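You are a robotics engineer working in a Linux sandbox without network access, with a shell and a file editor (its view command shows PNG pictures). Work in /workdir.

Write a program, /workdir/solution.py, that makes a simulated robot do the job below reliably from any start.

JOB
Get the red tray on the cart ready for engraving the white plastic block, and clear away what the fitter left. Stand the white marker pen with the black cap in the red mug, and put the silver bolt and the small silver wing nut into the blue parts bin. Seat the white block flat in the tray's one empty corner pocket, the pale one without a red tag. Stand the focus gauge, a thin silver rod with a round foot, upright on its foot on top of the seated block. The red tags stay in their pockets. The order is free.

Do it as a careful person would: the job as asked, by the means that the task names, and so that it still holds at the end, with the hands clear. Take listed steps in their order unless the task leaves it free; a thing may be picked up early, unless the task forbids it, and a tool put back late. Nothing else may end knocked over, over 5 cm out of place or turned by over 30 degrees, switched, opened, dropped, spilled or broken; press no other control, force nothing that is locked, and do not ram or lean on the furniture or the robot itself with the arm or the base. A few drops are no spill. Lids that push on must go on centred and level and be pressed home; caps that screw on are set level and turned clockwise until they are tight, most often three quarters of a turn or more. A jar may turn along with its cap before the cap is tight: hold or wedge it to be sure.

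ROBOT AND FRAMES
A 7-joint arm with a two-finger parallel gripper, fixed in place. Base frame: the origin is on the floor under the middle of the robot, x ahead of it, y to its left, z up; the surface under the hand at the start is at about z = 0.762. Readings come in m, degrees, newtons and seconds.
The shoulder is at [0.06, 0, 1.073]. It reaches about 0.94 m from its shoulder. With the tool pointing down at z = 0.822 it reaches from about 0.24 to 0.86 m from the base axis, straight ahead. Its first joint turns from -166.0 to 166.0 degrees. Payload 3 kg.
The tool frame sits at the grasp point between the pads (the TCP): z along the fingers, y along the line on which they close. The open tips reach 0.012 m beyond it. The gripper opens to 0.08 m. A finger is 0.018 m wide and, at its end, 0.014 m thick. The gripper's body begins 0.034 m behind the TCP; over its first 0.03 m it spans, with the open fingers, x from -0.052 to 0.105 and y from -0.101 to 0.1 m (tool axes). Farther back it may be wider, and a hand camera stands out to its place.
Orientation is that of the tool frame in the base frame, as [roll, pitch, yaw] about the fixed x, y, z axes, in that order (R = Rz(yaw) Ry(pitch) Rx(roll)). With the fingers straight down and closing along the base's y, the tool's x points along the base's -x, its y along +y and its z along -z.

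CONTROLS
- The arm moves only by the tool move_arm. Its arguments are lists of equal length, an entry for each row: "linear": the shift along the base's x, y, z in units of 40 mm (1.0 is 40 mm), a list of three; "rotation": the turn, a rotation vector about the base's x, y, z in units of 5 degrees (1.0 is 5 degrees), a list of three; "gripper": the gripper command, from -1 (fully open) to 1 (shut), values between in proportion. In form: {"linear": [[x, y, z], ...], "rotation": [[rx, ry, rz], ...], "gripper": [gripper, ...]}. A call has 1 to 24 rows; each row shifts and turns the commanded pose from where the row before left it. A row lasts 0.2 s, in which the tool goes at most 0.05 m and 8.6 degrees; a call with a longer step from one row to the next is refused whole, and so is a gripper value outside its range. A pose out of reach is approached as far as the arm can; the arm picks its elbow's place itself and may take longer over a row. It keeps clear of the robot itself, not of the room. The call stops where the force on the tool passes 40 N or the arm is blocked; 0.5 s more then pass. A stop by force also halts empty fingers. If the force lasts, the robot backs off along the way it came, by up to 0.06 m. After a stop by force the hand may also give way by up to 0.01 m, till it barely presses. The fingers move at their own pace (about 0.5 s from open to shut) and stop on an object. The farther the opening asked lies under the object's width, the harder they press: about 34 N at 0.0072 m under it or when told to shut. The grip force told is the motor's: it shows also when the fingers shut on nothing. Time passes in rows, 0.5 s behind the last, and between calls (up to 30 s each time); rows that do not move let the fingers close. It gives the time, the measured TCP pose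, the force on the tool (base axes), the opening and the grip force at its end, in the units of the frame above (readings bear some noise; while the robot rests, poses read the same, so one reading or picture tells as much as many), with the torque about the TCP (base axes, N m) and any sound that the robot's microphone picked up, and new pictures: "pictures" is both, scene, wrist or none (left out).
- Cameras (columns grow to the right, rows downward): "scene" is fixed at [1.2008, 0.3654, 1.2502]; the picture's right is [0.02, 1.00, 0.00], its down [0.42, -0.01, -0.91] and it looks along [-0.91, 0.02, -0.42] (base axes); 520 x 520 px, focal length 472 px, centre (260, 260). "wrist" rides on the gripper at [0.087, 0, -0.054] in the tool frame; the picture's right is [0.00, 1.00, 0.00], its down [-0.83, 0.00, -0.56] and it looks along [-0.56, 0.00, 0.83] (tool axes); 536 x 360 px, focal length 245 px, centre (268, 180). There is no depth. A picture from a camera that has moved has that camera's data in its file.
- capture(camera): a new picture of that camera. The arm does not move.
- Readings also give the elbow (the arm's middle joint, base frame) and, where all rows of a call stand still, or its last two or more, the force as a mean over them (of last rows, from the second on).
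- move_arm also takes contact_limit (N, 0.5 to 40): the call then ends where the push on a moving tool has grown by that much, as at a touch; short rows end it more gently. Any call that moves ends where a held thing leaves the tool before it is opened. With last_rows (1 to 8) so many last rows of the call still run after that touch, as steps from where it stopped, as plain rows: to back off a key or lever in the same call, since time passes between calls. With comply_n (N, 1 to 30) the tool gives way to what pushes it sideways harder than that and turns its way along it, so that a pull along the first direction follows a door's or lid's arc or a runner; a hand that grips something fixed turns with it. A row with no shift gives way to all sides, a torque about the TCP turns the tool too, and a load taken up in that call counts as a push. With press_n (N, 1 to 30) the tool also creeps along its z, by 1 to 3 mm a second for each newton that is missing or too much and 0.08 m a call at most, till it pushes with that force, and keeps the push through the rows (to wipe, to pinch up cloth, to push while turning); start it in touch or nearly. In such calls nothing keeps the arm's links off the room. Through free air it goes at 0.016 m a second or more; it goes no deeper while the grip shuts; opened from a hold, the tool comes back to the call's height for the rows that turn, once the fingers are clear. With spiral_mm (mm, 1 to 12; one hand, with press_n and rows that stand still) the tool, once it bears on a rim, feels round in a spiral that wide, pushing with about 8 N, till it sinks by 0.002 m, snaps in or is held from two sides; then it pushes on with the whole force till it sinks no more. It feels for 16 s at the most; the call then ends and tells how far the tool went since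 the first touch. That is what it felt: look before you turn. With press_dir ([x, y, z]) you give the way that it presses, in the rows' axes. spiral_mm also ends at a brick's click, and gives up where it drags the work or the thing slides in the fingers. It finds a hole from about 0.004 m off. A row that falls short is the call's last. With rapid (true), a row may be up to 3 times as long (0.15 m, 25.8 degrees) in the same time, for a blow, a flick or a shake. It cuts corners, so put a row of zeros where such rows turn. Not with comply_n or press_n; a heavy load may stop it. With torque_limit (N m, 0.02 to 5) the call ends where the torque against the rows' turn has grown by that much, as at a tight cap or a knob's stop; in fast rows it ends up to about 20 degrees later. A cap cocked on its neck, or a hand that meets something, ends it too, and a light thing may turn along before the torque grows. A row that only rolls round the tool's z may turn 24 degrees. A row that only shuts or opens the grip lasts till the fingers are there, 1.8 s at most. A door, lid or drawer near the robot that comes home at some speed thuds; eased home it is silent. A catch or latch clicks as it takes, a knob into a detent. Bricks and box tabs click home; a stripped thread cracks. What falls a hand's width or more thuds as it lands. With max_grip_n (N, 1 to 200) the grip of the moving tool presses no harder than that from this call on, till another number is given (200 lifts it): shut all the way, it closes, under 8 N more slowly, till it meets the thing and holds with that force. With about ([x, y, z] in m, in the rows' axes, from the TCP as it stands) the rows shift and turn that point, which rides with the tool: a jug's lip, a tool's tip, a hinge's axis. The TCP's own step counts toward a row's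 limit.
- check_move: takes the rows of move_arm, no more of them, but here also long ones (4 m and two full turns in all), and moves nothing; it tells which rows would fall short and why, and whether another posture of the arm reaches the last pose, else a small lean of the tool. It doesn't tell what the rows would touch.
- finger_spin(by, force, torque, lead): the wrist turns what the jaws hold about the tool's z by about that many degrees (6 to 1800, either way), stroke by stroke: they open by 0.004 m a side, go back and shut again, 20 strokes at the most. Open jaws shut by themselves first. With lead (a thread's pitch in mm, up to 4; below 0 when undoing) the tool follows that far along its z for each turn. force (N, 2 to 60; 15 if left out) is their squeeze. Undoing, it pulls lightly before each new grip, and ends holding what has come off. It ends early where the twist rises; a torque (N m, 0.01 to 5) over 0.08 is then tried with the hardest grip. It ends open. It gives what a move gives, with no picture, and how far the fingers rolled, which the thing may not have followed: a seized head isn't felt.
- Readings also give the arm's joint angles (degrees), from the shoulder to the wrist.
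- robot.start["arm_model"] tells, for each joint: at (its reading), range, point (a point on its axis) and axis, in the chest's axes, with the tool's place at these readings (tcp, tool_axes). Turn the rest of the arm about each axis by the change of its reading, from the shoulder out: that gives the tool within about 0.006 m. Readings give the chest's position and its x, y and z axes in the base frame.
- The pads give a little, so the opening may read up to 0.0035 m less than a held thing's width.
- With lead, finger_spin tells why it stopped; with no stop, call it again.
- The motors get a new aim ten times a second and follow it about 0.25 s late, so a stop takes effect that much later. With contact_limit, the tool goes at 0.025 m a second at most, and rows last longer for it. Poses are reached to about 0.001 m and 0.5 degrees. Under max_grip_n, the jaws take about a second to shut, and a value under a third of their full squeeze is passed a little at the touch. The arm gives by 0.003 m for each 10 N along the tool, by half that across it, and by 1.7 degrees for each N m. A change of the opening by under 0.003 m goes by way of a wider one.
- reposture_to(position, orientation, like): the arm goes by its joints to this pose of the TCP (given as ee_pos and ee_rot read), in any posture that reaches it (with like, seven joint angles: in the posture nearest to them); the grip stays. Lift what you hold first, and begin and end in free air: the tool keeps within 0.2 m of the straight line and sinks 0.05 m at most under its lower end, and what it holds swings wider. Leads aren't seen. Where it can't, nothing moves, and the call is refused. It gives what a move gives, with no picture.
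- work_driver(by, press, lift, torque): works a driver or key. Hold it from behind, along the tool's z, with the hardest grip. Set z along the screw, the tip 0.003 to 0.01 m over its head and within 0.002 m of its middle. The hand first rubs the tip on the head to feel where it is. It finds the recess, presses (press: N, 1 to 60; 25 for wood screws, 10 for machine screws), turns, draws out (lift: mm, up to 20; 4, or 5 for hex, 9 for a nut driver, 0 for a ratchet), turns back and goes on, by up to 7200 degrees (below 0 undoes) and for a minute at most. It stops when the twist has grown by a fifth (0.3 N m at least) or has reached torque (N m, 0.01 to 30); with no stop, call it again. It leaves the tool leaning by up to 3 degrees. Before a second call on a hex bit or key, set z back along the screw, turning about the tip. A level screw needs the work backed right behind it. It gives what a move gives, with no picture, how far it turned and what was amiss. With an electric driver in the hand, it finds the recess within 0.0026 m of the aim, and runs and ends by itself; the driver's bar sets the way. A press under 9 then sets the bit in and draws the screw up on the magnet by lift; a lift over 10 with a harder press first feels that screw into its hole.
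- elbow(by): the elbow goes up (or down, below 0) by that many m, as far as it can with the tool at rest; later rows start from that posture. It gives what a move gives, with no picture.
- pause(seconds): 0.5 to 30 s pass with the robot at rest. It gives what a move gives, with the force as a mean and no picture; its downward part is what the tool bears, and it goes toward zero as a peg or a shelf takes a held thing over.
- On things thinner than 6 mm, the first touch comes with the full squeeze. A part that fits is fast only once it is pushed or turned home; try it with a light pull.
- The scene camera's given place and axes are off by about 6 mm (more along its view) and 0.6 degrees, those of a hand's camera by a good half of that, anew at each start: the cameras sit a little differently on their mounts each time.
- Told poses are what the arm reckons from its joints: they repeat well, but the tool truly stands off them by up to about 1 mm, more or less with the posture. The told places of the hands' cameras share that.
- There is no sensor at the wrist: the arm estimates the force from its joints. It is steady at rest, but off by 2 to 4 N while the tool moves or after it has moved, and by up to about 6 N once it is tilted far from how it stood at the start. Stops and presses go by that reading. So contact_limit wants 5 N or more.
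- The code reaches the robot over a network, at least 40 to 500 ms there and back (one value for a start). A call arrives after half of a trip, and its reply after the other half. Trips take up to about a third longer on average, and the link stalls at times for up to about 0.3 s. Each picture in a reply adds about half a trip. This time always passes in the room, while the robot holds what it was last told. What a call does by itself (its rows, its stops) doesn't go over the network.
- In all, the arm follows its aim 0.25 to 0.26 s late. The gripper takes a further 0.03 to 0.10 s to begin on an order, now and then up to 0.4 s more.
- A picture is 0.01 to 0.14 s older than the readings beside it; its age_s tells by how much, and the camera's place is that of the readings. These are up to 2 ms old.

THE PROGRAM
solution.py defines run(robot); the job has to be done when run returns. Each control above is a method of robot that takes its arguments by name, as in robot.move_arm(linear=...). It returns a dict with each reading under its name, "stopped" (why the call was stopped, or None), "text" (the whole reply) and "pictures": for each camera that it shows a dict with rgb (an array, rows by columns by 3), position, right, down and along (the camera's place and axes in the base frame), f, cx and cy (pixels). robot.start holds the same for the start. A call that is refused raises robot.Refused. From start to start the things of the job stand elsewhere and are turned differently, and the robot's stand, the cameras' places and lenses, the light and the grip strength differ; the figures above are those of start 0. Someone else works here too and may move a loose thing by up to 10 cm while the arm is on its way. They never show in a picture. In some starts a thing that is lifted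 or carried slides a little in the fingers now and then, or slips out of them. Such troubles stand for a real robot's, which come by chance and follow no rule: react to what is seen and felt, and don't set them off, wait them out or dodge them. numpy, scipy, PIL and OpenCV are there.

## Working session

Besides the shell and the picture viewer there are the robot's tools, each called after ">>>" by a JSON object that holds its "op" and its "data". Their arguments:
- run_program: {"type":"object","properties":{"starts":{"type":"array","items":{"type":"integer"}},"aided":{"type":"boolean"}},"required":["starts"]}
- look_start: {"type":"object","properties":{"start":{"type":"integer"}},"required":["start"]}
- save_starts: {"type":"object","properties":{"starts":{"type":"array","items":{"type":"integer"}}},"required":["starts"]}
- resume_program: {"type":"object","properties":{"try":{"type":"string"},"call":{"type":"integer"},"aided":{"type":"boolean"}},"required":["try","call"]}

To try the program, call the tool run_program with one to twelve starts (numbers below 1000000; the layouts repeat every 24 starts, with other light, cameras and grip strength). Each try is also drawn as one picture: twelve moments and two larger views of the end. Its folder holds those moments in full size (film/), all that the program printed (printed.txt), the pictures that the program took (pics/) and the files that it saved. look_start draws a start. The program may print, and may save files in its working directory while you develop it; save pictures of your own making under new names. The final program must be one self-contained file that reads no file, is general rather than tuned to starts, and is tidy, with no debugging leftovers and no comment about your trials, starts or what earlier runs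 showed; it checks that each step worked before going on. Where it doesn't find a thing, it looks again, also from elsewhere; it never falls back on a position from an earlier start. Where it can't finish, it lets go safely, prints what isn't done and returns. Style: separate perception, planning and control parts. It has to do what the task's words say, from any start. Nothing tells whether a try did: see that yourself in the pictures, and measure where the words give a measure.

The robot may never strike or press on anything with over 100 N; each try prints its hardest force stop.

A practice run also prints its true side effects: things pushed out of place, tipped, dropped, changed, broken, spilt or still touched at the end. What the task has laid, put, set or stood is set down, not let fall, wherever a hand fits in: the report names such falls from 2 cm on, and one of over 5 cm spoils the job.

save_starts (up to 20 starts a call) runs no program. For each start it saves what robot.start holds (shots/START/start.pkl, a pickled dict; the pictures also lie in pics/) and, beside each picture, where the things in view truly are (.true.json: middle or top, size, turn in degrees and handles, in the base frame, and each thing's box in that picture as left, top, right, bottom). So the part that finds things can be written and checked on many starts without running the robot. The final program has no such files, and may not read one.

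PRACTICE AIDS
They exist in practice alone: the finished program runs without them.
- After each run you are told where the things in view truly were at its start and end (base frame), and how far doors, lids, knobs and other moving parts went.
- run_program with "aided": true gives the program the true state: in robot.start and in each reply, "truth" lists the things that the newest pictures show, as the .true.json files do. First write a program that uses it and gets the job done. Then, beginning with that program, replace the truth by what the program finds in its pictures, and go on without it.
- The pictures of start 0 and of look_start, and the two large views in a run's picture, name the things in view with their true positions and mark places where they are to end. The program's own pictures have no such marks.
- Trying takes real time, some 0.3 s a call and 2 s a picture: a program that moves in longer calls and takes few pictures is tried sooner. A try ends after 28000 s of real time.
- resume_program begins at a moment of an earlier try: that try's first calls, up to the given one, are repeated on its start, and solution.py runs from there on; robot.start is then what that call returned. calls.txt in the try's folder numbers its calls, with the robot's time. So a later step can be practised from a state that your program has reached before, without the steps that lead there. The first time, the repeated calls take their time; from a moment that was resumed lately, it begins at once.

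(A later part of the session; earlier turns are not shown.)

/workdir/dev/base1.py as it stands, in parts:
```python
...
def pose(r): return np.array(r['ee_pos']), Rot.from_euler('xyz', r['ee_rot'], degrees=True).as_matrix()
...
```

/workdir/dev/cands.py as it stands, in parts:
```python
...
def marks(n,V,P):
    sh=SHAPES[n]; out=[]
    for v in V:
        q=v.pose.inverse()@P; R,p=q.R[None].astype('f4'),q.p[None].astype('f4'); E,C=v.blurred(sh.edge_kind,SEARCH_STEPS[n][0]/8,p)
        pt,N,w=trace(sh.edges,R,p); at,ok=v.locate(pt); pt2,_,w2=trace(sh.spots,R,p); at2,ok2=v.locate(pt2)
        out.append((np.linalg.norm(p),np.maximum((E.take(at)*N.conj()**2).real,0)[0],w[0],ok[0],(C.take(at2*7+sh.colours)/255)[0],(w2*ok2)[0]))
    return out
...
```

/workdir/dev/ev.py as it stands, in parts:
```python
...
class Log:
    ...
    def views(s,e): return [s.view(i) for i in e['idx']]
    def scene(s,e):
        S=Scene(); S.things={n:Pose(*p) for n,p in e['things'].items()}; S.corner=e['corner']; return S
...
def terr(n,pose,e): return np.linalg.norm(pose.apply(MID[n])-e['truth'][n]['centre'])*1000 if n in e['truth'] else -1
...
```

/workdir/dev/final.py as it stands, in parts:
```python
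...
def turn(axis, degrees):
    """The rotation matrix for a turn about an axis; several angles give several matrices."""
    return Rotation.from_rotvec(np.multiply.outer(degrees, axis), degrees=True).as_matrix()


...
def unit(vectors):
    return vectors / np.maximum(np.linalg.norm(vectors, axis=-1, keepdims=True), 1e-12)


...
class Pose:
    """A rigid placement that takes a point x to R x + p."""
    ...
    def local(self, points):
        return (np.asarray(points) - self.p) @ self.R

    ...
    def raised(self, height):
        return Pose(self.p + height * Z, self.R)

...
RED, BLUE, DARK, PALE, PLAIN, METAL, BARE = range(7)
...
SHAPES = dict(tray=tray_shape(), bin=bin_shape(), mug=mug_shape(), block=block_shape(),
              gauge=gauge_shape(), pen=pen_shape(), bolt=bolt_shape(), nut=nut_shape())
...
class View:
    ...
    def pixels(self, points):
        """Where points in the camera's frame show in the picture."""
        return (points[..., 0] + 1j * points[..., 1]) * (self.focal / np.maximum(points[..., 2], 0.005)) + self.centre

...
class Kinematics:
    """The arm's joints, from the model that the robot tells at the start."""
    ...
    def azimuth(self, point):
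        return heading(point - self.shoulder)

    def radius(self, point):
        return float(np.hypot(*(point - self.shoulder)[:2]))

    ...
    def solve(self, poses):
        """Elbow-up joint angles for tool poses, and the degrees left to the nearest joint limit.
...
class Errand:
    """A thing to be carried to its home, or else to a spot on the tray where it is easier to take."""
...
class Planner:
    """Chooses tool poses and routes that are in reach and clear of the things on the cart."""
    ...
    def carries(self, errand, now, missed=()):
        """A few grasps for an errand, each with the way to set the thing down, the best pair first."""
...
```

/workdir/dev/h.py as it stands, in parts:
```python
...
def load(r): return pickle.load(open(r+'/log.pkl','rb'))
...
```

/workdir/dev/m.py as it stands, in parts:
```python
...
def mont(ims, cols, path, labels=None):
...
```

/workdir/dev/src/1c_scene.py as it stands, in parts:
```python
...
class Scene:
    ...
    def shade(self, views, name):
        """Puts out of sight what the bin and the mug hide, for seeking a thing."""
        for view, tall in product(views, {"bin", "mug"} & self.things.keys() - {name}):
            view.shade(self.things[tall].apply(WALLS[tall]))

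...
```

>>> {"op": "run_program", "data": {"starts": [46,25,26,27,28,29], "aided": true}}

```text
start 46: the program ran to its end; ended at 2633 s after 1958 calls; force stops 0; side effects: none; picture: runs/014_start46/film.png
truly, at the start (base frame, m): marker pen middle [0.657, 0.087, 0.778], turned -90.0 degrees; red mug middle [0.419, 0.365, 0.811], turned 92.0 degrees; bolt middle [0.839, -0.089, 0.778], turned -90.0 degrees; parts bin middle [0.488, -0.441, 0.824], turned -148.0 degrees; wing nut middle [0.842, 0.105, 0.779], turned -90.0 degrees; white plastic block middle [0.425, -0.063, 0.769], turned 155.0 degrees; red tray corner pocket top [0.696, -0.117, 0.766], turned -87.0 degrees; focus gauge middle [0.584, 0.006, 0.798], turned 112.0 degrees
truly, at the end (base frame, m): marker pen middle [0.418, 0.357, 0.831], turned -90.0 degrees; red mug middle [0.419, 0.365, 0.811], turned 92.0 degrees; bolt middle [0.461, -0.42, 0.772], turned -85.0 degrees; parts bin middle [0.488, -0.441, 0.824], turned -148.0 degrees; wing nut middle [0.414, -0.407, 0.771], turned -178.0 degrees; white plastic block middle [0.697, -0.117, 0.773], turned 94.0 degrees; red tray corner pocket top [0.696, -0.117, 0.766], turned -87.0 degrees; focus gauge middle [0.696, -0.124, 0.817], turned -45.0 degrees; nut middle [0.513, -0.453, 0.77], turned -44.0 degrees; nut middle [0.539, -0.435, 0.77], turned -10.0 degrees; nut middle [0.477, -0.511, 0.77], turned -10.0 degrees; nut middle [0.502, -0.495, 0.77], turned -49.0 degrees; nut middle [0.529, -0.477, 0.77], turned -38.0 degrees; nut middle [0.552, -0.461, 0.77], turned -28.0 degrees; stop box plug middle [0.284, -0.235, 0.592], turned -90.0 degrees
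pocket [-1.   0.5  0. ] <bin 0.73 e4><mug 0.32 e1><block 0.71 e1><pen 0.64 e1><gauge 0.50 e2><bolt 0.39 e1><nut 0.40 e1>
PICK bolt w9 p10 the bolt slipped out of the fingers
<gauge 0.52 e1><bolt 0.38 e1>
PICK bolt w57 p40 <bolt 0.28 e3>
PICK nut w37 p0 the nut slipped out of the fingers
<gauge 0.54 e1><nut 0.42 e2 t112><nut 0.37 e3 t110>
PICK nut w37 p0 the nut slipped out of the fingers
<gauge 0.47 e2><nut 0.38 e2 t110>
PICK nut w37 p0 [doubt bin e4]the bin may have been moved
<bin 0.70 e5>
PICK nut w37 p0 the nut slipped out of the fingers
<gauge 0.50 e2><nut 0.24 e2 t122><nut 0.25 e3 t115><nut 0.12 e13 t114><nut 0.23 e1 t117><nut 0.25 e3 t115><nut 0.15 e154 t108><nut 0.31 e3 t112><nut 0.22 e1 t114><nut 0.14 e287 t45><nut 0.19 e410 t47><nut 0.21 e510 t47><nut 0.16 e578 t114><nut 0.21 e164 t52><nut 0.13 e167 t175><nut 0.21 e426><nut 0.13 e432><nut 0.12 e190 t114><nut 0.17 e534 t112><nut 0.15 e411 t114><nut 0.12 e567 t180><nut 0.19 e582 t46><nut 0.15 e681 t108><nut 0.17 e615 t114><nut 0.18 e675 t114><nut 0.11 e726 t50><nut 0.14 e912 t50><nut 0.09 e853 t120><nut 0.09 e863>the nut was not found

PICK pen w18 p33 (hand pen d2.1 a2.6 e2>2)<pen 0.48 e3 t90>
PICK block w44 p0 (hand block d0.0 a0.0 e2>2)<block 0.75 e1>
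PICK gauge w7 p0 the gauge slipped out of the fingers
<gauge 0.39 e1 t98>
PICK gauge w12 p40 the gauge slipped out of the fingers
<gauge 0.28 e1 t98><gauge 0.31 e4 t92>
PICK gauge w12 p33 the fingers missed the gauge
<gauge 0.34 e1 t98>
PICK gauge w12 p40 (hand gauge d7.7 a0.0 e7>7)<gauge 0.29 e1><nut 0.19 e426 t108><nut 0.24 e536 t114><nut 0.16 e452 t50><nut 0.20 e347><nut 0.17 e432 t50><nut 0.20 e375 t50><nut 0.15 e479 t50><nut 0.13 e7 t50><nut 0.12 e485 t61><nut 0.17 e676 t50><nut 0.17 e604 t114><nut 0.15 e157 t47><nut 0.12 e377 t50><nut 0.10 e616><nut 0.32 e3 t112><nut 0.22 e2 t114><nut 0.08 e854 t114><nut 0.14 e344 t114><nut 0.20 e784 t50><nut 0.20 e768 t180><nut 0.23 e163 t114><nut none><nut none><nut 0.10 e864>the nut was not found
<nut 0.10 e865><nut 0.07 e853 t114><nut 0.20 e767 t50><nut 0.20 e880 t114><nut 0.16 e811 t114><nut 0.15 e622><nut 0.14 e672 t50><nut 0.14 e625 t50><nut 0.16 e522 t114><nut 0.19 e591 t50><nut 0.10 e568 t114><nut 0.17 e344 t115><nut 0.18 e406 t50><nut 0.12 e366 t50><nut 0.16 e156 t60><nut 0.21 e2 t114><nut 0.30 e3 t115>
PICK nut w12 p47 the nut slipped out of the fingers
<gauge 0.31 e1><nut 0.18 e2 t114><nut none><nut 0.22 e1 t114><nut 0.30 e2 t111>All done.
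pics 336 cpu 274 MB 509

start 25: the program ran to its end; ended at 605 s after 438 calls; force stops 0; side effects: none; picture: runs/014_start25/film.png
truly, at the start (base frame, m): marker pen middle [0.332, 0.598, 0.778], turned -45.0 degrees; red mug middle [0.08, 0.668, 0.811], turned 41.0 degrees; bolt middle [0.586, 0.601, 0.778], turned -45.0 degrees; parts bin middle [0.556, 0.185, 0.824], turned 88.0 degrees; wing nut middle [0.45, 0.74, 0.779], turned -45.0 degrees; white plastic block middle [0.22, 0.345, 0.769], turned -50.0 degrees; red tray corner pocket top [0.504, 0.48, 0.766], turned -41.0 degrees; focus gauge middle [0.414, 0.398, 0.798], turned 124.0 degrees
truly, at the end (base frame, m): marker pen middle [0.056, 0.664, 0.832], turned -46.0 degrees; red mug middle [0.08, 0.668, 0.811], turned 41.0 degrees; parts bin middle [0.556, 0.185, 0.824], turned 88.0 degrees; wing nut middle [0.585, 0.163, 0.771], turned 40.0 degrees; white plastic block middle [0.505, 0.48, 0.773], turned -42.0 degrees; red tray corner pocket top [0.504, 0.48, 0.766], turned -41.0 degrees; focus gauge middle [0.505, 0.48, 0.817], turned 135.0 degrees; red tag blank middle [0.541, 0.522, 0.768], turned -41.0 degrees; red tag blank middle [0.442, 0.535, 0.768], turned -41.0 degrees; red tag blank middle [0.479, 0.576, 0.768], turned -41.0 degrees; red tag blank middle [0.592, 0.579, 0.768], turned -41.0 degrees; red tag blank middle [0.53, 0.634, 0.768], turned -41.0 degrees; red tray middle [0.474, 0.632, 0.765], turned -41.0 degrees; red tag blank middle [0.628, 0.62, 0.768], turned -41.0 degrees; red tag blank middle [0.381, 0.59, 0.768], turned -41.0 degrees; red tag blank middle [0.417, 0.631, 0.768], turned -41.0 degrees
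pocket [0.  0.1 0.1] <bin 0.67 e3><mug 0.30 e1><block 0.66 e1><pen 0.69 e1><gauge 0.47 e1><bolt 0.36 e2><nut 0.38 e1>
PICK bolt w9 p10 <bolt 0.29 e8 t6>
PICK nut w37 p-18 <nut 0.35 e2 t111>
PICK pen w18 p33 REPOSTURE the arm cannot get there (it found no way there; nothing moved)
REPOSTURE the arm cannot get there (it found no way there; nothing moved)
REPOSTURE the arm cannot get there (it found no way there; nothing moved)
REPOSTURE the arm cannot get there (it found no way there; nothing moved)
the pen could not be set down
<pen 0.67 e1>
PICK pen w18 p33 (hand pen d0.0 a0.0 e1>1)<pen 0.51 e2 t90>
PICK block w44 p0 (hand block d0.0 a0.0 e0>0)<block 0.79 e1>
PICK gauge w7 p0 (hand gauge d4.0 a0.0 e1>3)<gauge 0.33 e1>All done.
pics 68 cpu 47 MB 345

start 26: the program ran to its end; ended at 1735 s after 1661 calls; force stops 0; side effects: none; picture: runs/014_start26/film.png
truly, at the start (base frame, m): marker pen middle [0.332, 0.597, 0.778], turned -45.0 degrees; red mug middle [0.128, 0.637, 0.811], turned -137.0 degrees; bolt middle [0.586, 0.601, 0.778], turned -45.0 degrees; parts bin middle [0.67, 0.133, 0.824], turned 34.0 degrees; wing nut middle [0.451, 0.74, 0.779], turned -45.0 degrees; white plastic block middle [0.363, 0.456, 0.769], turned -9.0 degrees; red tray corner pocket top [0.504, 0.48, 0.766], turned -42.0 degrees; focus gauge middle [0.328, 0.386, 0.798], turned 74.0 degrees
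truly, at the end (base frame, m): marker pen middle [0.229, 0.53, 0.77], turned -68.0 degrees; red mug middle [0.128, 0.637, 0.811], turned -137.0 degrees; parts bin middle [0.67, 0.133, 0.824], turned 34.0 degrees; white plastic block middle [0.504, 0.48, 0.773], turned -41.0 degrees; red tray corner pocket top [0.504, 0.48, 0.766], turned -41.0 degrees; focus gauge middle [0.504, 0.48, 0.817], turned 75.0 degrees; red tag blank middle [0.319, 0.644, 0.768], turned -41.0 degrees; red tag blank middle [0.381, 0.59, 0.768], turned -42.0 degrees; red tag blank middle [0.356, 0.685, 0.768], turned -41.0 degrees; red tag blank middle [0.417, 0.631, 0.768], turned -41.0 degrees; red tag blank middle [0.443, 0.535, 0.768], turned -41.0 degrees; red tag blank middle [0.479, 0.576, 0.768], turned -41.0 degrees; red tray middle [0.474, 0.632, 0.765], turned -41.0 degrees; red tag blank middle [0.407, 0.743, 0.768], turned -42.0 degrees; red tag blank middle [0.468, 0.688, 0.768], turned -41.0 degrees; red tag blank middle [0.53, 0.634, 0.768], turned -41.0 degrees
ound no way there; nothing moved)
REPOSTURE the arm cannot get there (it found no way there; nothing moved)
REPOSTURE the arm cannot get there (it found no way there; nothing moved)
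REPOSTURE the arm cannot get there (it found no way there; nothing moved)
the pen could not be set down
<pen 0.71 e1>
PICK pen w18 p-25 REPOSTURE the arm cannot get there (it found no way there; nothing moved)
REPOSTURE the arm cannot get there (it found no way there; nothing moved)
REPOSTURE the arm cannot get there (it found no way there; nothing moved)
REPOSTURE the arm cannot get there (it found no way there; nothing moved)
the pen could not be set down
<pen 0.70 e1>
PICK pen w18 p-25 REPOSTURE the arm cannot get there (it found no way there; nothing moved)
REPOSTURE the arm cannot get there (it found no way there; nothing moved)
REPOSTURE the arm cannot get there (it found no way there; nothing moved)
REPOSTURE the arm cannot get there (it found no way there; nothing moved)
the pen could not be set down
<pen 0.70 e1>
PICK pen w18 p-25 REPOSTURE the arm cannot get there (it found no way there; nothing moved)
REPOSTURE the arm cannot get there (it found no way there; nothing moved)
REPOSTURE the arm cannot get there (it found no way there; nothing moved)
REPOSTURE the arm cannot get there (it found no way there; nothing moved)
the pen could not be set down
<pen 0.70 e1>
PICK pen w18 p-25 REPOSTURE the arm cannot get there (it found no way there; nothing moved)
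REPOSTURE the arm cannot get there (it found no way there; nothing moved)
REPOSTURE the arm cannot get there (it found no way there; nothing moved)
REPOSTURE the arm cannot get there (it found no way there; nothing moved)
the pen could not be set down
<pen 0.69 e1>
PICK pen w18 p-25 REPOSTURE the arm cannot get there (it found no way there; nothing moved)
REPOSTURE the arm cannot get there (it found no way there; nothing moved)
REPOSTURE the arm cannot get there (it found no way there; nothing moved)
REPOSTURE the arm cannot get there (it found no way there; nothing moved)
the pen could not be set down
<pen 0.71 e1>
PICK pen w18 p-25 REPOSTURE the arm cannot get there (it found no way there; nothing moved)
REPOSTURE the arm cannot get there (it found no way there; nothing moved)
REPOSTURE the arm cannot get there (it found no way there; nothing moved)
REPOSTURE the arm cannot get there (it found no way there; nothing moved)
the pen could not be set down
<pen 0.71 e2>Not done: the pen in the mug
pics 182 cpu 143 MB 343

start 27: the program ran to its end; ended at 695 s after 494 calls; force stops 0; side effects: none; picture: runs/014_start27/film.png
truly, at the start (base frame, m): marker pen middle [0.367, 0.562, 0.778], turned -45.0 degrees; red mug middle [0.229, 0.334, 0.811], turned -129.0 degrees; bolt middle [0.621, 0.566, 0.778], turned -45.0 degrees; parts bin middle [0.559, 0.095, 0.824], turned -38.0 degrees; wing nut middle [0.486, 0.705, 0.779], turned -45.0 degrees; white plastic block middle [0.504, 0.287, 0.769], turned -46.0 degrees; red tray corner pocket top [0.54, 0.445, 0.766], turned -41.0 degrees; focus gauge middle [0.347, 0.214, 0.798], turned -133.0 degrees
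truly, at the end (base frame, m): marker pen middle [0.234, 0.338, 0.833], turned -119.0 degrees; red mug middle [0.229, 0.334, 0.811], turned -129.0 degrees; parts bin middle [0.559, 0.095, 0.824], turned -38.0 degrees; white plastic block middle [0.541, 0.445, 0.773], turned -42.0 degrees; red tray corner pocket top [0.54, 0.445, 0.766], turned -41.0 degrees; focus gauge middle [0.541, 0.445, 0.817], turned -135.0 degrees; red tag blank middle [0.576, 0.486, 0.768], turned -41.0 degrees; red tag blank middle [0.478, 0.5, 0.768], turned -41.0 degrees; red tag blank middle [0.514, 0.541, 0.768], turned -41.0 degrees; red tag blank middle [0.627, 0.544, 0.768], turned -41.0 degrees; red tag blank middle [0.416, 0.554, 0.768], turned -41.0 degrees; red tray middle [0.509, 0.597, 0.765], turned -41.0 degrees; red tag blank middle [0.565, 0.599, 0.768], turned -41.0 degrees; red tag blank middle [0.452, 0.595, 0.768], turned -41.0 degrees; red tag blank middle [0.664, 0.585, 0.768], turned -41.0 degrees; red tag blank middle [0.503, 0.653, 0.768], turned -41.0 degrees
pocket [ 0.3 -1.5  0.1] <bin 0.70 e2><mug 0.35 e1><block 0.65 e1><pen 0.69 e2><gauge 0.50 e1><bolt 0.37 e2><nut 0.32 e1>
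PICK bolt w9 p10 <bolt 0.34 e4>
PICK nut w37 p10 <nut 0.23 e1 t49>
PICK pen w18 p33 (hand pen d0.0 a0.0 e2>2)<pen 0.60 e4 t90>
PICK block w44 p0 the block slipped out of the fingers
<block 0.72 e1><gauge 0.45 e1>
PICK block w44 p0 the block slipped out of the fingers
<block 0.72 e1><gauge 0.46 e1>
PICK block w72 p0 (hand block d0.0 a0.0 e2>2)<block 0.77 e1>
PICK gauge w7 p0 (hand gauge d0.0 a0.0 e2>2)<gauge 0.37 e1>All done.
pics 79 cpu 52 MB 346

start 28: the program ran to its end; ended at 448 s after 393 calls; force stops 0; side effects: none; picture: runs/014_start28/film.png
truly, at the start (base frame, m): marker pen middle [0.607, 0.137, 0.778], turned -90.0 degrees; red mug middle [0.466, 0.255, 0.811], turned -8.0 degrees; bolt middle [0.789, -0.039, 0.778], turned -90.0 degrees; parts bin middle [0.42, -0.48, 0.824], turned 108.0 degrees; wing nut middle [0.792, 0.155, 0.779], turned -90.0 degrees; white plastic block middle [0.526, 0.027, 0.769], turned -1.0 degrees; red tray corner pocket top [0.646, -0.067, 0.766], turned -87.0 degrees; focus gauge middle [0.327, -0.136, 0.798], turned 107.0 degrees; red tag blank middle [0.641, 0.015, 0.768], turned -87.0 degrees; red tag blank middle [0.636, 0.097, 0.768], turned -87.0 degrees
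truly, at the end (base frame, m): marker pen middle [0.436, 0.253, 0.833], turned -151.0 degrees; red mug middle [0.466, 0.255, 0.811], turned -8.0 degrees; parts bin middle [0.42, -0.48, 0.824], turned 108.0 degrees; wing nut middle [0.431, -0.414, 0.776], turned -157.0 degrees; white plastic block middle [0.646, -0.068, 0.773], turned -86.0 degrees; red tray corner pocket top [0.646, -0.067, 0.766], turned -87.0 degrees; focus gauge middle [0.646, -0.069, 0.817], turned 105.0 degrees; red tag blank middle [0.641, 0.015, 0.768], turned -87.0 degrees; red tag blank middle [0.701, -0.064, 0.768], turned -87.0 degrees; red tag blank middle [0.696, 0.018, 0.768], turned -87.0 degrees; red tag blank middle [0.778, -0.059, 0.768], turned -87.0 degrees; red tag blank middle [0.636, 0.097, 0.768], turned -87.0 degrees; red tray middle [0.732, 0.062, 0.765], turned -87.0 degrees; red tag blank middle [0.774, 0.023, 0.768], turned -86.0 degrees; red tag blank middle [0.691, 0.101, 0.768], turned -87.0 degrees; red tag blank middle [0.833, -0.056, 0.768], turned -87.0 degrees
pocket [-0.2 -1.4  0.1] <bin 0.67 e1><mug 0.35 e1><block 0.76 e1><pen 0.73 e1><gauge 0.46 e1><bolt 0.36 e2><nut 0.40 e2>
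PICK bolt w9 p10 <bolt 0.33 e4>
PICK nut w37 p0 <nut 0.19 e5>
PICK pen w18 p33 (hand pen d0.0 a0.0 e2>2)<pen 0.60 e4 t90>
PICK block w44 p0 (hand block d0.0 a0.0 e1>1)<block 0.80 e2>
PICK gauge w7 p-18 (hand gauge d3.8 a0.0 e1>3)<gauge 0.40 e1>All done.
pics 63 cpu 43 MB 343

start 29: the program ran to its end; ended at 442 s after 379 calls; force stops 0; side effects: none; picture: runs/014_start29/film.png
truly, at the start (base frame, m): marker pen middle [0.367, 0.562, 0.778], turned -45.0 degrees; red mug middle [0.231, 0.378, 0.811], turned -37.0 degrees; bolt middle [0.621, 0.566, 0.778], turned -45.0 degrees; parts bin middle [0.564, 0.043, 0.824], turned 74.0 degrees; wing nut middle [0.486, 0.705, 0.779], turned -45.0 degrees; white plastic block middle [0.488, 0.243, 0.769], turned 148.0 degrees; red tray corner pocket top [0.54, 0.445, 0.766], turned -42.0 degrees; focus gauge middle [0.356, 0.401, 0.798], turned -130.0 degrees; nut middle [0.53, 0.004, 0.77], turned -148.0 degrees; nut middle [0.503, 0.015, 0.77], turned -165.0 degrees; nut middle [0.537, 0.035, 0.77], turned 179.0 degrees; nut middle [0.509, 0.042, 0.77], turned -176.0 degrees; nut middle [0.472, 0.023, 0.77], turned -162.0 degrees; nut middle [0.475, 0.051, 0.77], turned 168.0 degrees; nut middle [0.517, 0.073, 0.77], turned 173.0 degrees; nut middle [0.484, 0.082, 0.77], turned 178.0 degrees
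truly, at the end (base frame, m): marker pen middle [0.205, 0.396, 0.833], turned -39.0 degrees; red mug middle [0.231, 0.378, 0.811], turned -37.0 degrees; parts bin middle [0.564, 0.043, 0.824], turned 74.0 degrees; wing nut middle [0.628, 0.083, 0.777], turned -15.0 degrees; white plastic block middle [0.54, 0.444, 0.773], turned 138.0 degrees; red tray corner pocket top [0.54, 0.445, 0.766], turned -41.0 degrees; focus gauge middle [0.54, 0.444, 0.817], turned -135.0 degrees; red tag blank middle [0.576, 0.486, 0.768], turned -41.0 degrees; red tag blank middle [0.478, 0.499, 0.768], turned -41.0 degrees; red tag blank middle [0.515, 0.541, 0.768], turned -41.0 degrees; red tag blank middle [0.627, 0.544, 0.768], turned -41.0 degrees; red tag blank middle [0.566, 0.598, 0.768], turned -41.0 degrees; red tray middle [0.509, 0.597, 0.765], turned -41.0 degrees; red tag blank middle [0.664, 0.585, 0.768], turned -41.0 degrees; red tag blank middle [0.416, 0.554, 0.768], turned -41.0 degrees; red tag blank middle [0.453, 0.595, 0.768], turned -41.0 degrees
pocket [-0.3 -1.8  0. ] <bin 0.73 e2><mug 0.40 e2><block 0.73 e1><pen 0.65 e2><gauge 0.49 e2><bolt 0.41 e2><nut 0.35 e1>
PICK bolt w9 p10 <bolt 0.37 e4 t8>
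PICK nut w37 p10 <nut 0.18 e2 t54>
PICK pen w18 p33 (hand pen d0.0 a0.0 e1>1)<pen 0.58 e1 t92>
PICK block w44 p10 (hand block d0.0 a0.0 e1>1)<block 0.79 e2>
PICK gauge w7 p0 (hand gauge d0.0 a0.0 e2>2)<gauge 0.35 e2>All done.
pics 63 cpu 43 MB 345
```

```bash
cd /workdir/dev; export OMP_NUM_THREADS=1 OPENBLAS_NUM_THREADS=1; head -c 900 ../runs/014_start26/printed.txt; cat > t.py <<'EOF'
from ev import *
K=Kinematics(pickle.load(open('/workdir/shots/2/start.pkl','rb')))
for r in('014_start25','014_start26'):
    L=Log(r); k=[i for i,e in enumerate(L.events) if e['kind']=='confirm' and e['name']=='pen']
    for i in (k[0],k[2]):
        e=L.events[i]; S=L.scene(e); P=Planner(K,S); now=Pose(*L.pics[e['idx'][0]]['tool'])
        for g,p in P.carries(Errand('pen'),now)[:3]:
            ab=p.tool.raised(.125); ab.p-=.06*unit(ab.R[:,2]*(1,1,0)); q,s=K.solve([p.tool,p.tool.raised(.125),ab])
            print(r,i,'cost %.1f %.1f'%(g.cost,p.cost),'r %.2f'%K.radius(p.tool.p),'fingers',(turn(Z,-K.azimuth(p.tool.p))@p.tool.R[:,2]).round(2),s.round(0),np.degrees(q[2]).round())
EOF
python t.py
```

```text
pocket [ 0.5 -0.5  0.1] <bin 0.73 e1><mug 0.33 e1><block 0.77 e1><pen 0.68 e2><gauge 0.52 e0><bolt 0.37 e1><nut 0.36 e1>
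PICK bolt w9 p10 <bolt 0.36 e1>
PICK nut w37 p-18 <nut 0.37 e2 t115>
PICK pen w18 p-25 REPOSTURE the arm cannot get there (it found no way there; nothing moved)
REPOSTURE the arm cannot get there (it found no way there; nothing moved)
REPOSTURE the arm cannot get there (it found no way there; nothing moved)
REPOSTURE the arm cannot get there (it found no way there; nothing moved)
the pen could not be set down
<pen 0.70 e1><pen 0.67 e1>
PICK pen w18 p25 REPOSTURE the arm cannot get there (it found no way there; nothing moved)
REPOSTURE the arm cannot get there (it found no way there; nothing moved)
REPOSTURE the arm cannot get there (it found no way there; nothing moved)
REPOSTURE the arm cannot get there (it found no way there; nothing moved)
the pen could not be set d014_start25 27 cost 2.1 1.5 r 0.64 fingers [-0.61  0.16 -0.78] [33. 26. -1.] [  91.   99. -154.   61. -164.  158. -188.]
014_start25 27 cost 2.4 1.6 r 0.65 fingers [-0.51  0.52 -0.68] [42. 48. -1.] [  94.   99.  -88.   28. -112.  175. -209.]
014_start25 27 cost 2.5 1.5 r 0.64 fingers [-0.53 -0.   -0.85] [23. 23. -1.] [ 86.  99.  78.  28.  90. 179.  -5.]
014_start25 33 cost 2.1 1.5 r 0.67 fingers [ 0.45  0.44 -0.78] [59. 67. 69.] [ 80.  10.   2. 122.  56.  36. -96.]
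014_start25 33 cost 2.2 1.5 r 0.67 fingers [ 0.38  0.37 -0.85] [58. 68. 70.] [ 81.  10.   2. 120.  44.  37. -85.]
014_start25 33 cost 2.4 1.5 r 0.67 fingers [ 0.52  0.51 -0.68] [64. 68. 72.] [  79.   10.    2.  122.   70.   39. -108.]
014_start26 28 cost 2.3 1.5 r 0.65 fingers [-0.44 -0.59 -0.68] [46. 54. -1.] [ 98.  78. -21.  28. -17. 131. -56.]
014_start26 28 cost 2.7 1.5 r 0.65 fingers [-0.48 -0.65 -0.59] [40. 48. -1.] [ 53.  99.  -1.  28.  52. 179.  40.]
014_start26 28 cost 2.8 1.5 r 0.65 fingers [-0.44 -0.59 -0.68] [47. 54. -1.] [ 98.  77. -20.  28. -18. 131. -56.]
014_start26 35 cost 2.4 1.6 r 0.64 fingers [-0.57  0.46 -0.68] [38. 38. -1.] [  85.   99. -140.   54. -164.  157. -151.]
014_start26 35 cost 2.7 1.7 r 0.65 fingers [-0.48  0.65 -0.59] [41. 48. -1.] [  98.   95.   40.   28.  -27.  179. -154.]
014_start26 35 cost 3.2 1.6 r 0.64 fingers [-0.58  0.25 -0.78] [38. 40. -1.] [  82.   98. -161.   47. -164.  155. -171.]
```

```bash
cd /workdir/dev; export OMP_NUM_THREADS=1 OPENBLAS_NUM_THREADS=1; cat > t.py <<'EOF'
from cands import *
L=Log('014_start46'); ims=[];lab=[]; sh=SHAPES['nut']; G=abs(sh.edges[:,1]).argmax(1)
K=[i for i,e in enumerate(L.events) if e['kind']=='inspect' and e['name']=='nut' and e['result'] and e['result'][1]<.32 and terr('nut',Pose(*e['result'][0]),e)<15]
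for i in K[:8]:
    e=L.events[i]; S=L.scene(e); V=L.views(e); S.shade(V,'nut'); P=Pose(*e['result'][0])
    print(i,'%.2f'%e['result'][1],S.things['bin'].local(e['truth']['nut']['centre']).round(3),e['truth']['nut']['tilt'],end=' ')
    for v,(d,ed,w,ok,col,w2) in zip(V,marks('nut',V,P)):
        print('| sh %.1f e'%((w*ok).sum()/w.sum()),(np.bincount(G,ed*w*ok)/(np.bincount(G,w*ok)+1e-6)).round(2),'c',np.array([(col*w2)[sh.colours==k].sum()/(w2[sh.colours==k].sum()+1e-6) for k in(METAL,BARE)]).round(2),end='')
        c=v.pixels(v.pose.local(np.array(e['truth']['nut']['centre']))); x,y=int(np.clip(c.real,0,535)),int(np.clip(c.imag,0,359))
        if len(ims)<18: ims.append(cv2.resize(np.pad(v.rgb,((40,40),(40,40),(0,0)))[y:y+80,x:x+80],(240,240),interpolation=cv2.INTER_CUBIC)); lab.append(str(i))
    print()
mont(ims,6,'a.png',lab)
EOF
python t.py
```

```text
49 0.24 [-0.111  0.059  0.005] 114 | sh 1.0 e [0.5  0.4  0.36] c [0.54 0.79]| sh 1.0 e [0.46 0.3  0.26] c [0.45 0.68]| sh 1.0 e [0.43 0.31 0.54] c [0.84 0.87]
50 0.25 [-0.111  0.059  0.005] 114 | sh 1.0 e [0.55 0.3  0.42] c [0.86 0.53]| sh 1.0 e [0.45 0.44 0.19] c [0.51 0.75]| sh 1.0 e [0.5  0.66 0.35] c [0.57 0.82]
51 0.12 [-0.111  0.059  0.005] 114 | sh 1.0 e [0.32 0.22 0.39] c [0.27 0.98]| sh 1.0 e [0.27 0.04 0.34] c [0.44 0.98]| sh 0.9 e [0.23 0.19 0.14] c [0.31 0.93]
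52 0.23 [-0.111  0.059  0.005] 114 | sh 1.0 e [0.49 0.55 0.11] c [0.43 0.8 ]| sh 1.0 e [0.64 0.32 0.12] c [0.52 0.85]| sh 1.0 e [0.42 0.46 0.27] c [0.51 0.8 ]
53 0.25 [-0.111  0.059  0.005] 114 | sh 1.0 e [0.56 0.41 0.32] c [0.74 0.9 ]| sh 1.0 e [0.35 0.29 0.27] c [0.46 0.95]| sh 1.0 e [0.42 0.25 0.51] c [0.75 0.92]
55 0.31 [-0.111  0.059  0.005] 114 | sh 1.0 e [0.49 0.4  0.38] c [0.95 0.74]| sh 0.0 e [0. 0. 0.] c [0. 0.]| sh 0.5 e [0.51 0.26 0.51] c [0.97 0.79]
56 0.22 [-0.111  0.059  0.005] 114 | sh 1.0 e [0.69 0.59 0.17] c [0.78 0.65]| sh 1.0 e [0.37 0.34 0.2 ] c [0.34 0.82]| sh 1.0 e [0.36 0.42 0.09] c [0.64 0.85]
130 0.13 [-0.111  0.059  0.005] 114 | sh 1.0 e [0.21 0.32 0.16] c [0.3  0.88]| sh 1.0 e [0.28 0.24 0.47] c [0.68 0.86]| sh 0.9 e [0.24 0.43 0.5 ] c [0.16 0.82]
```

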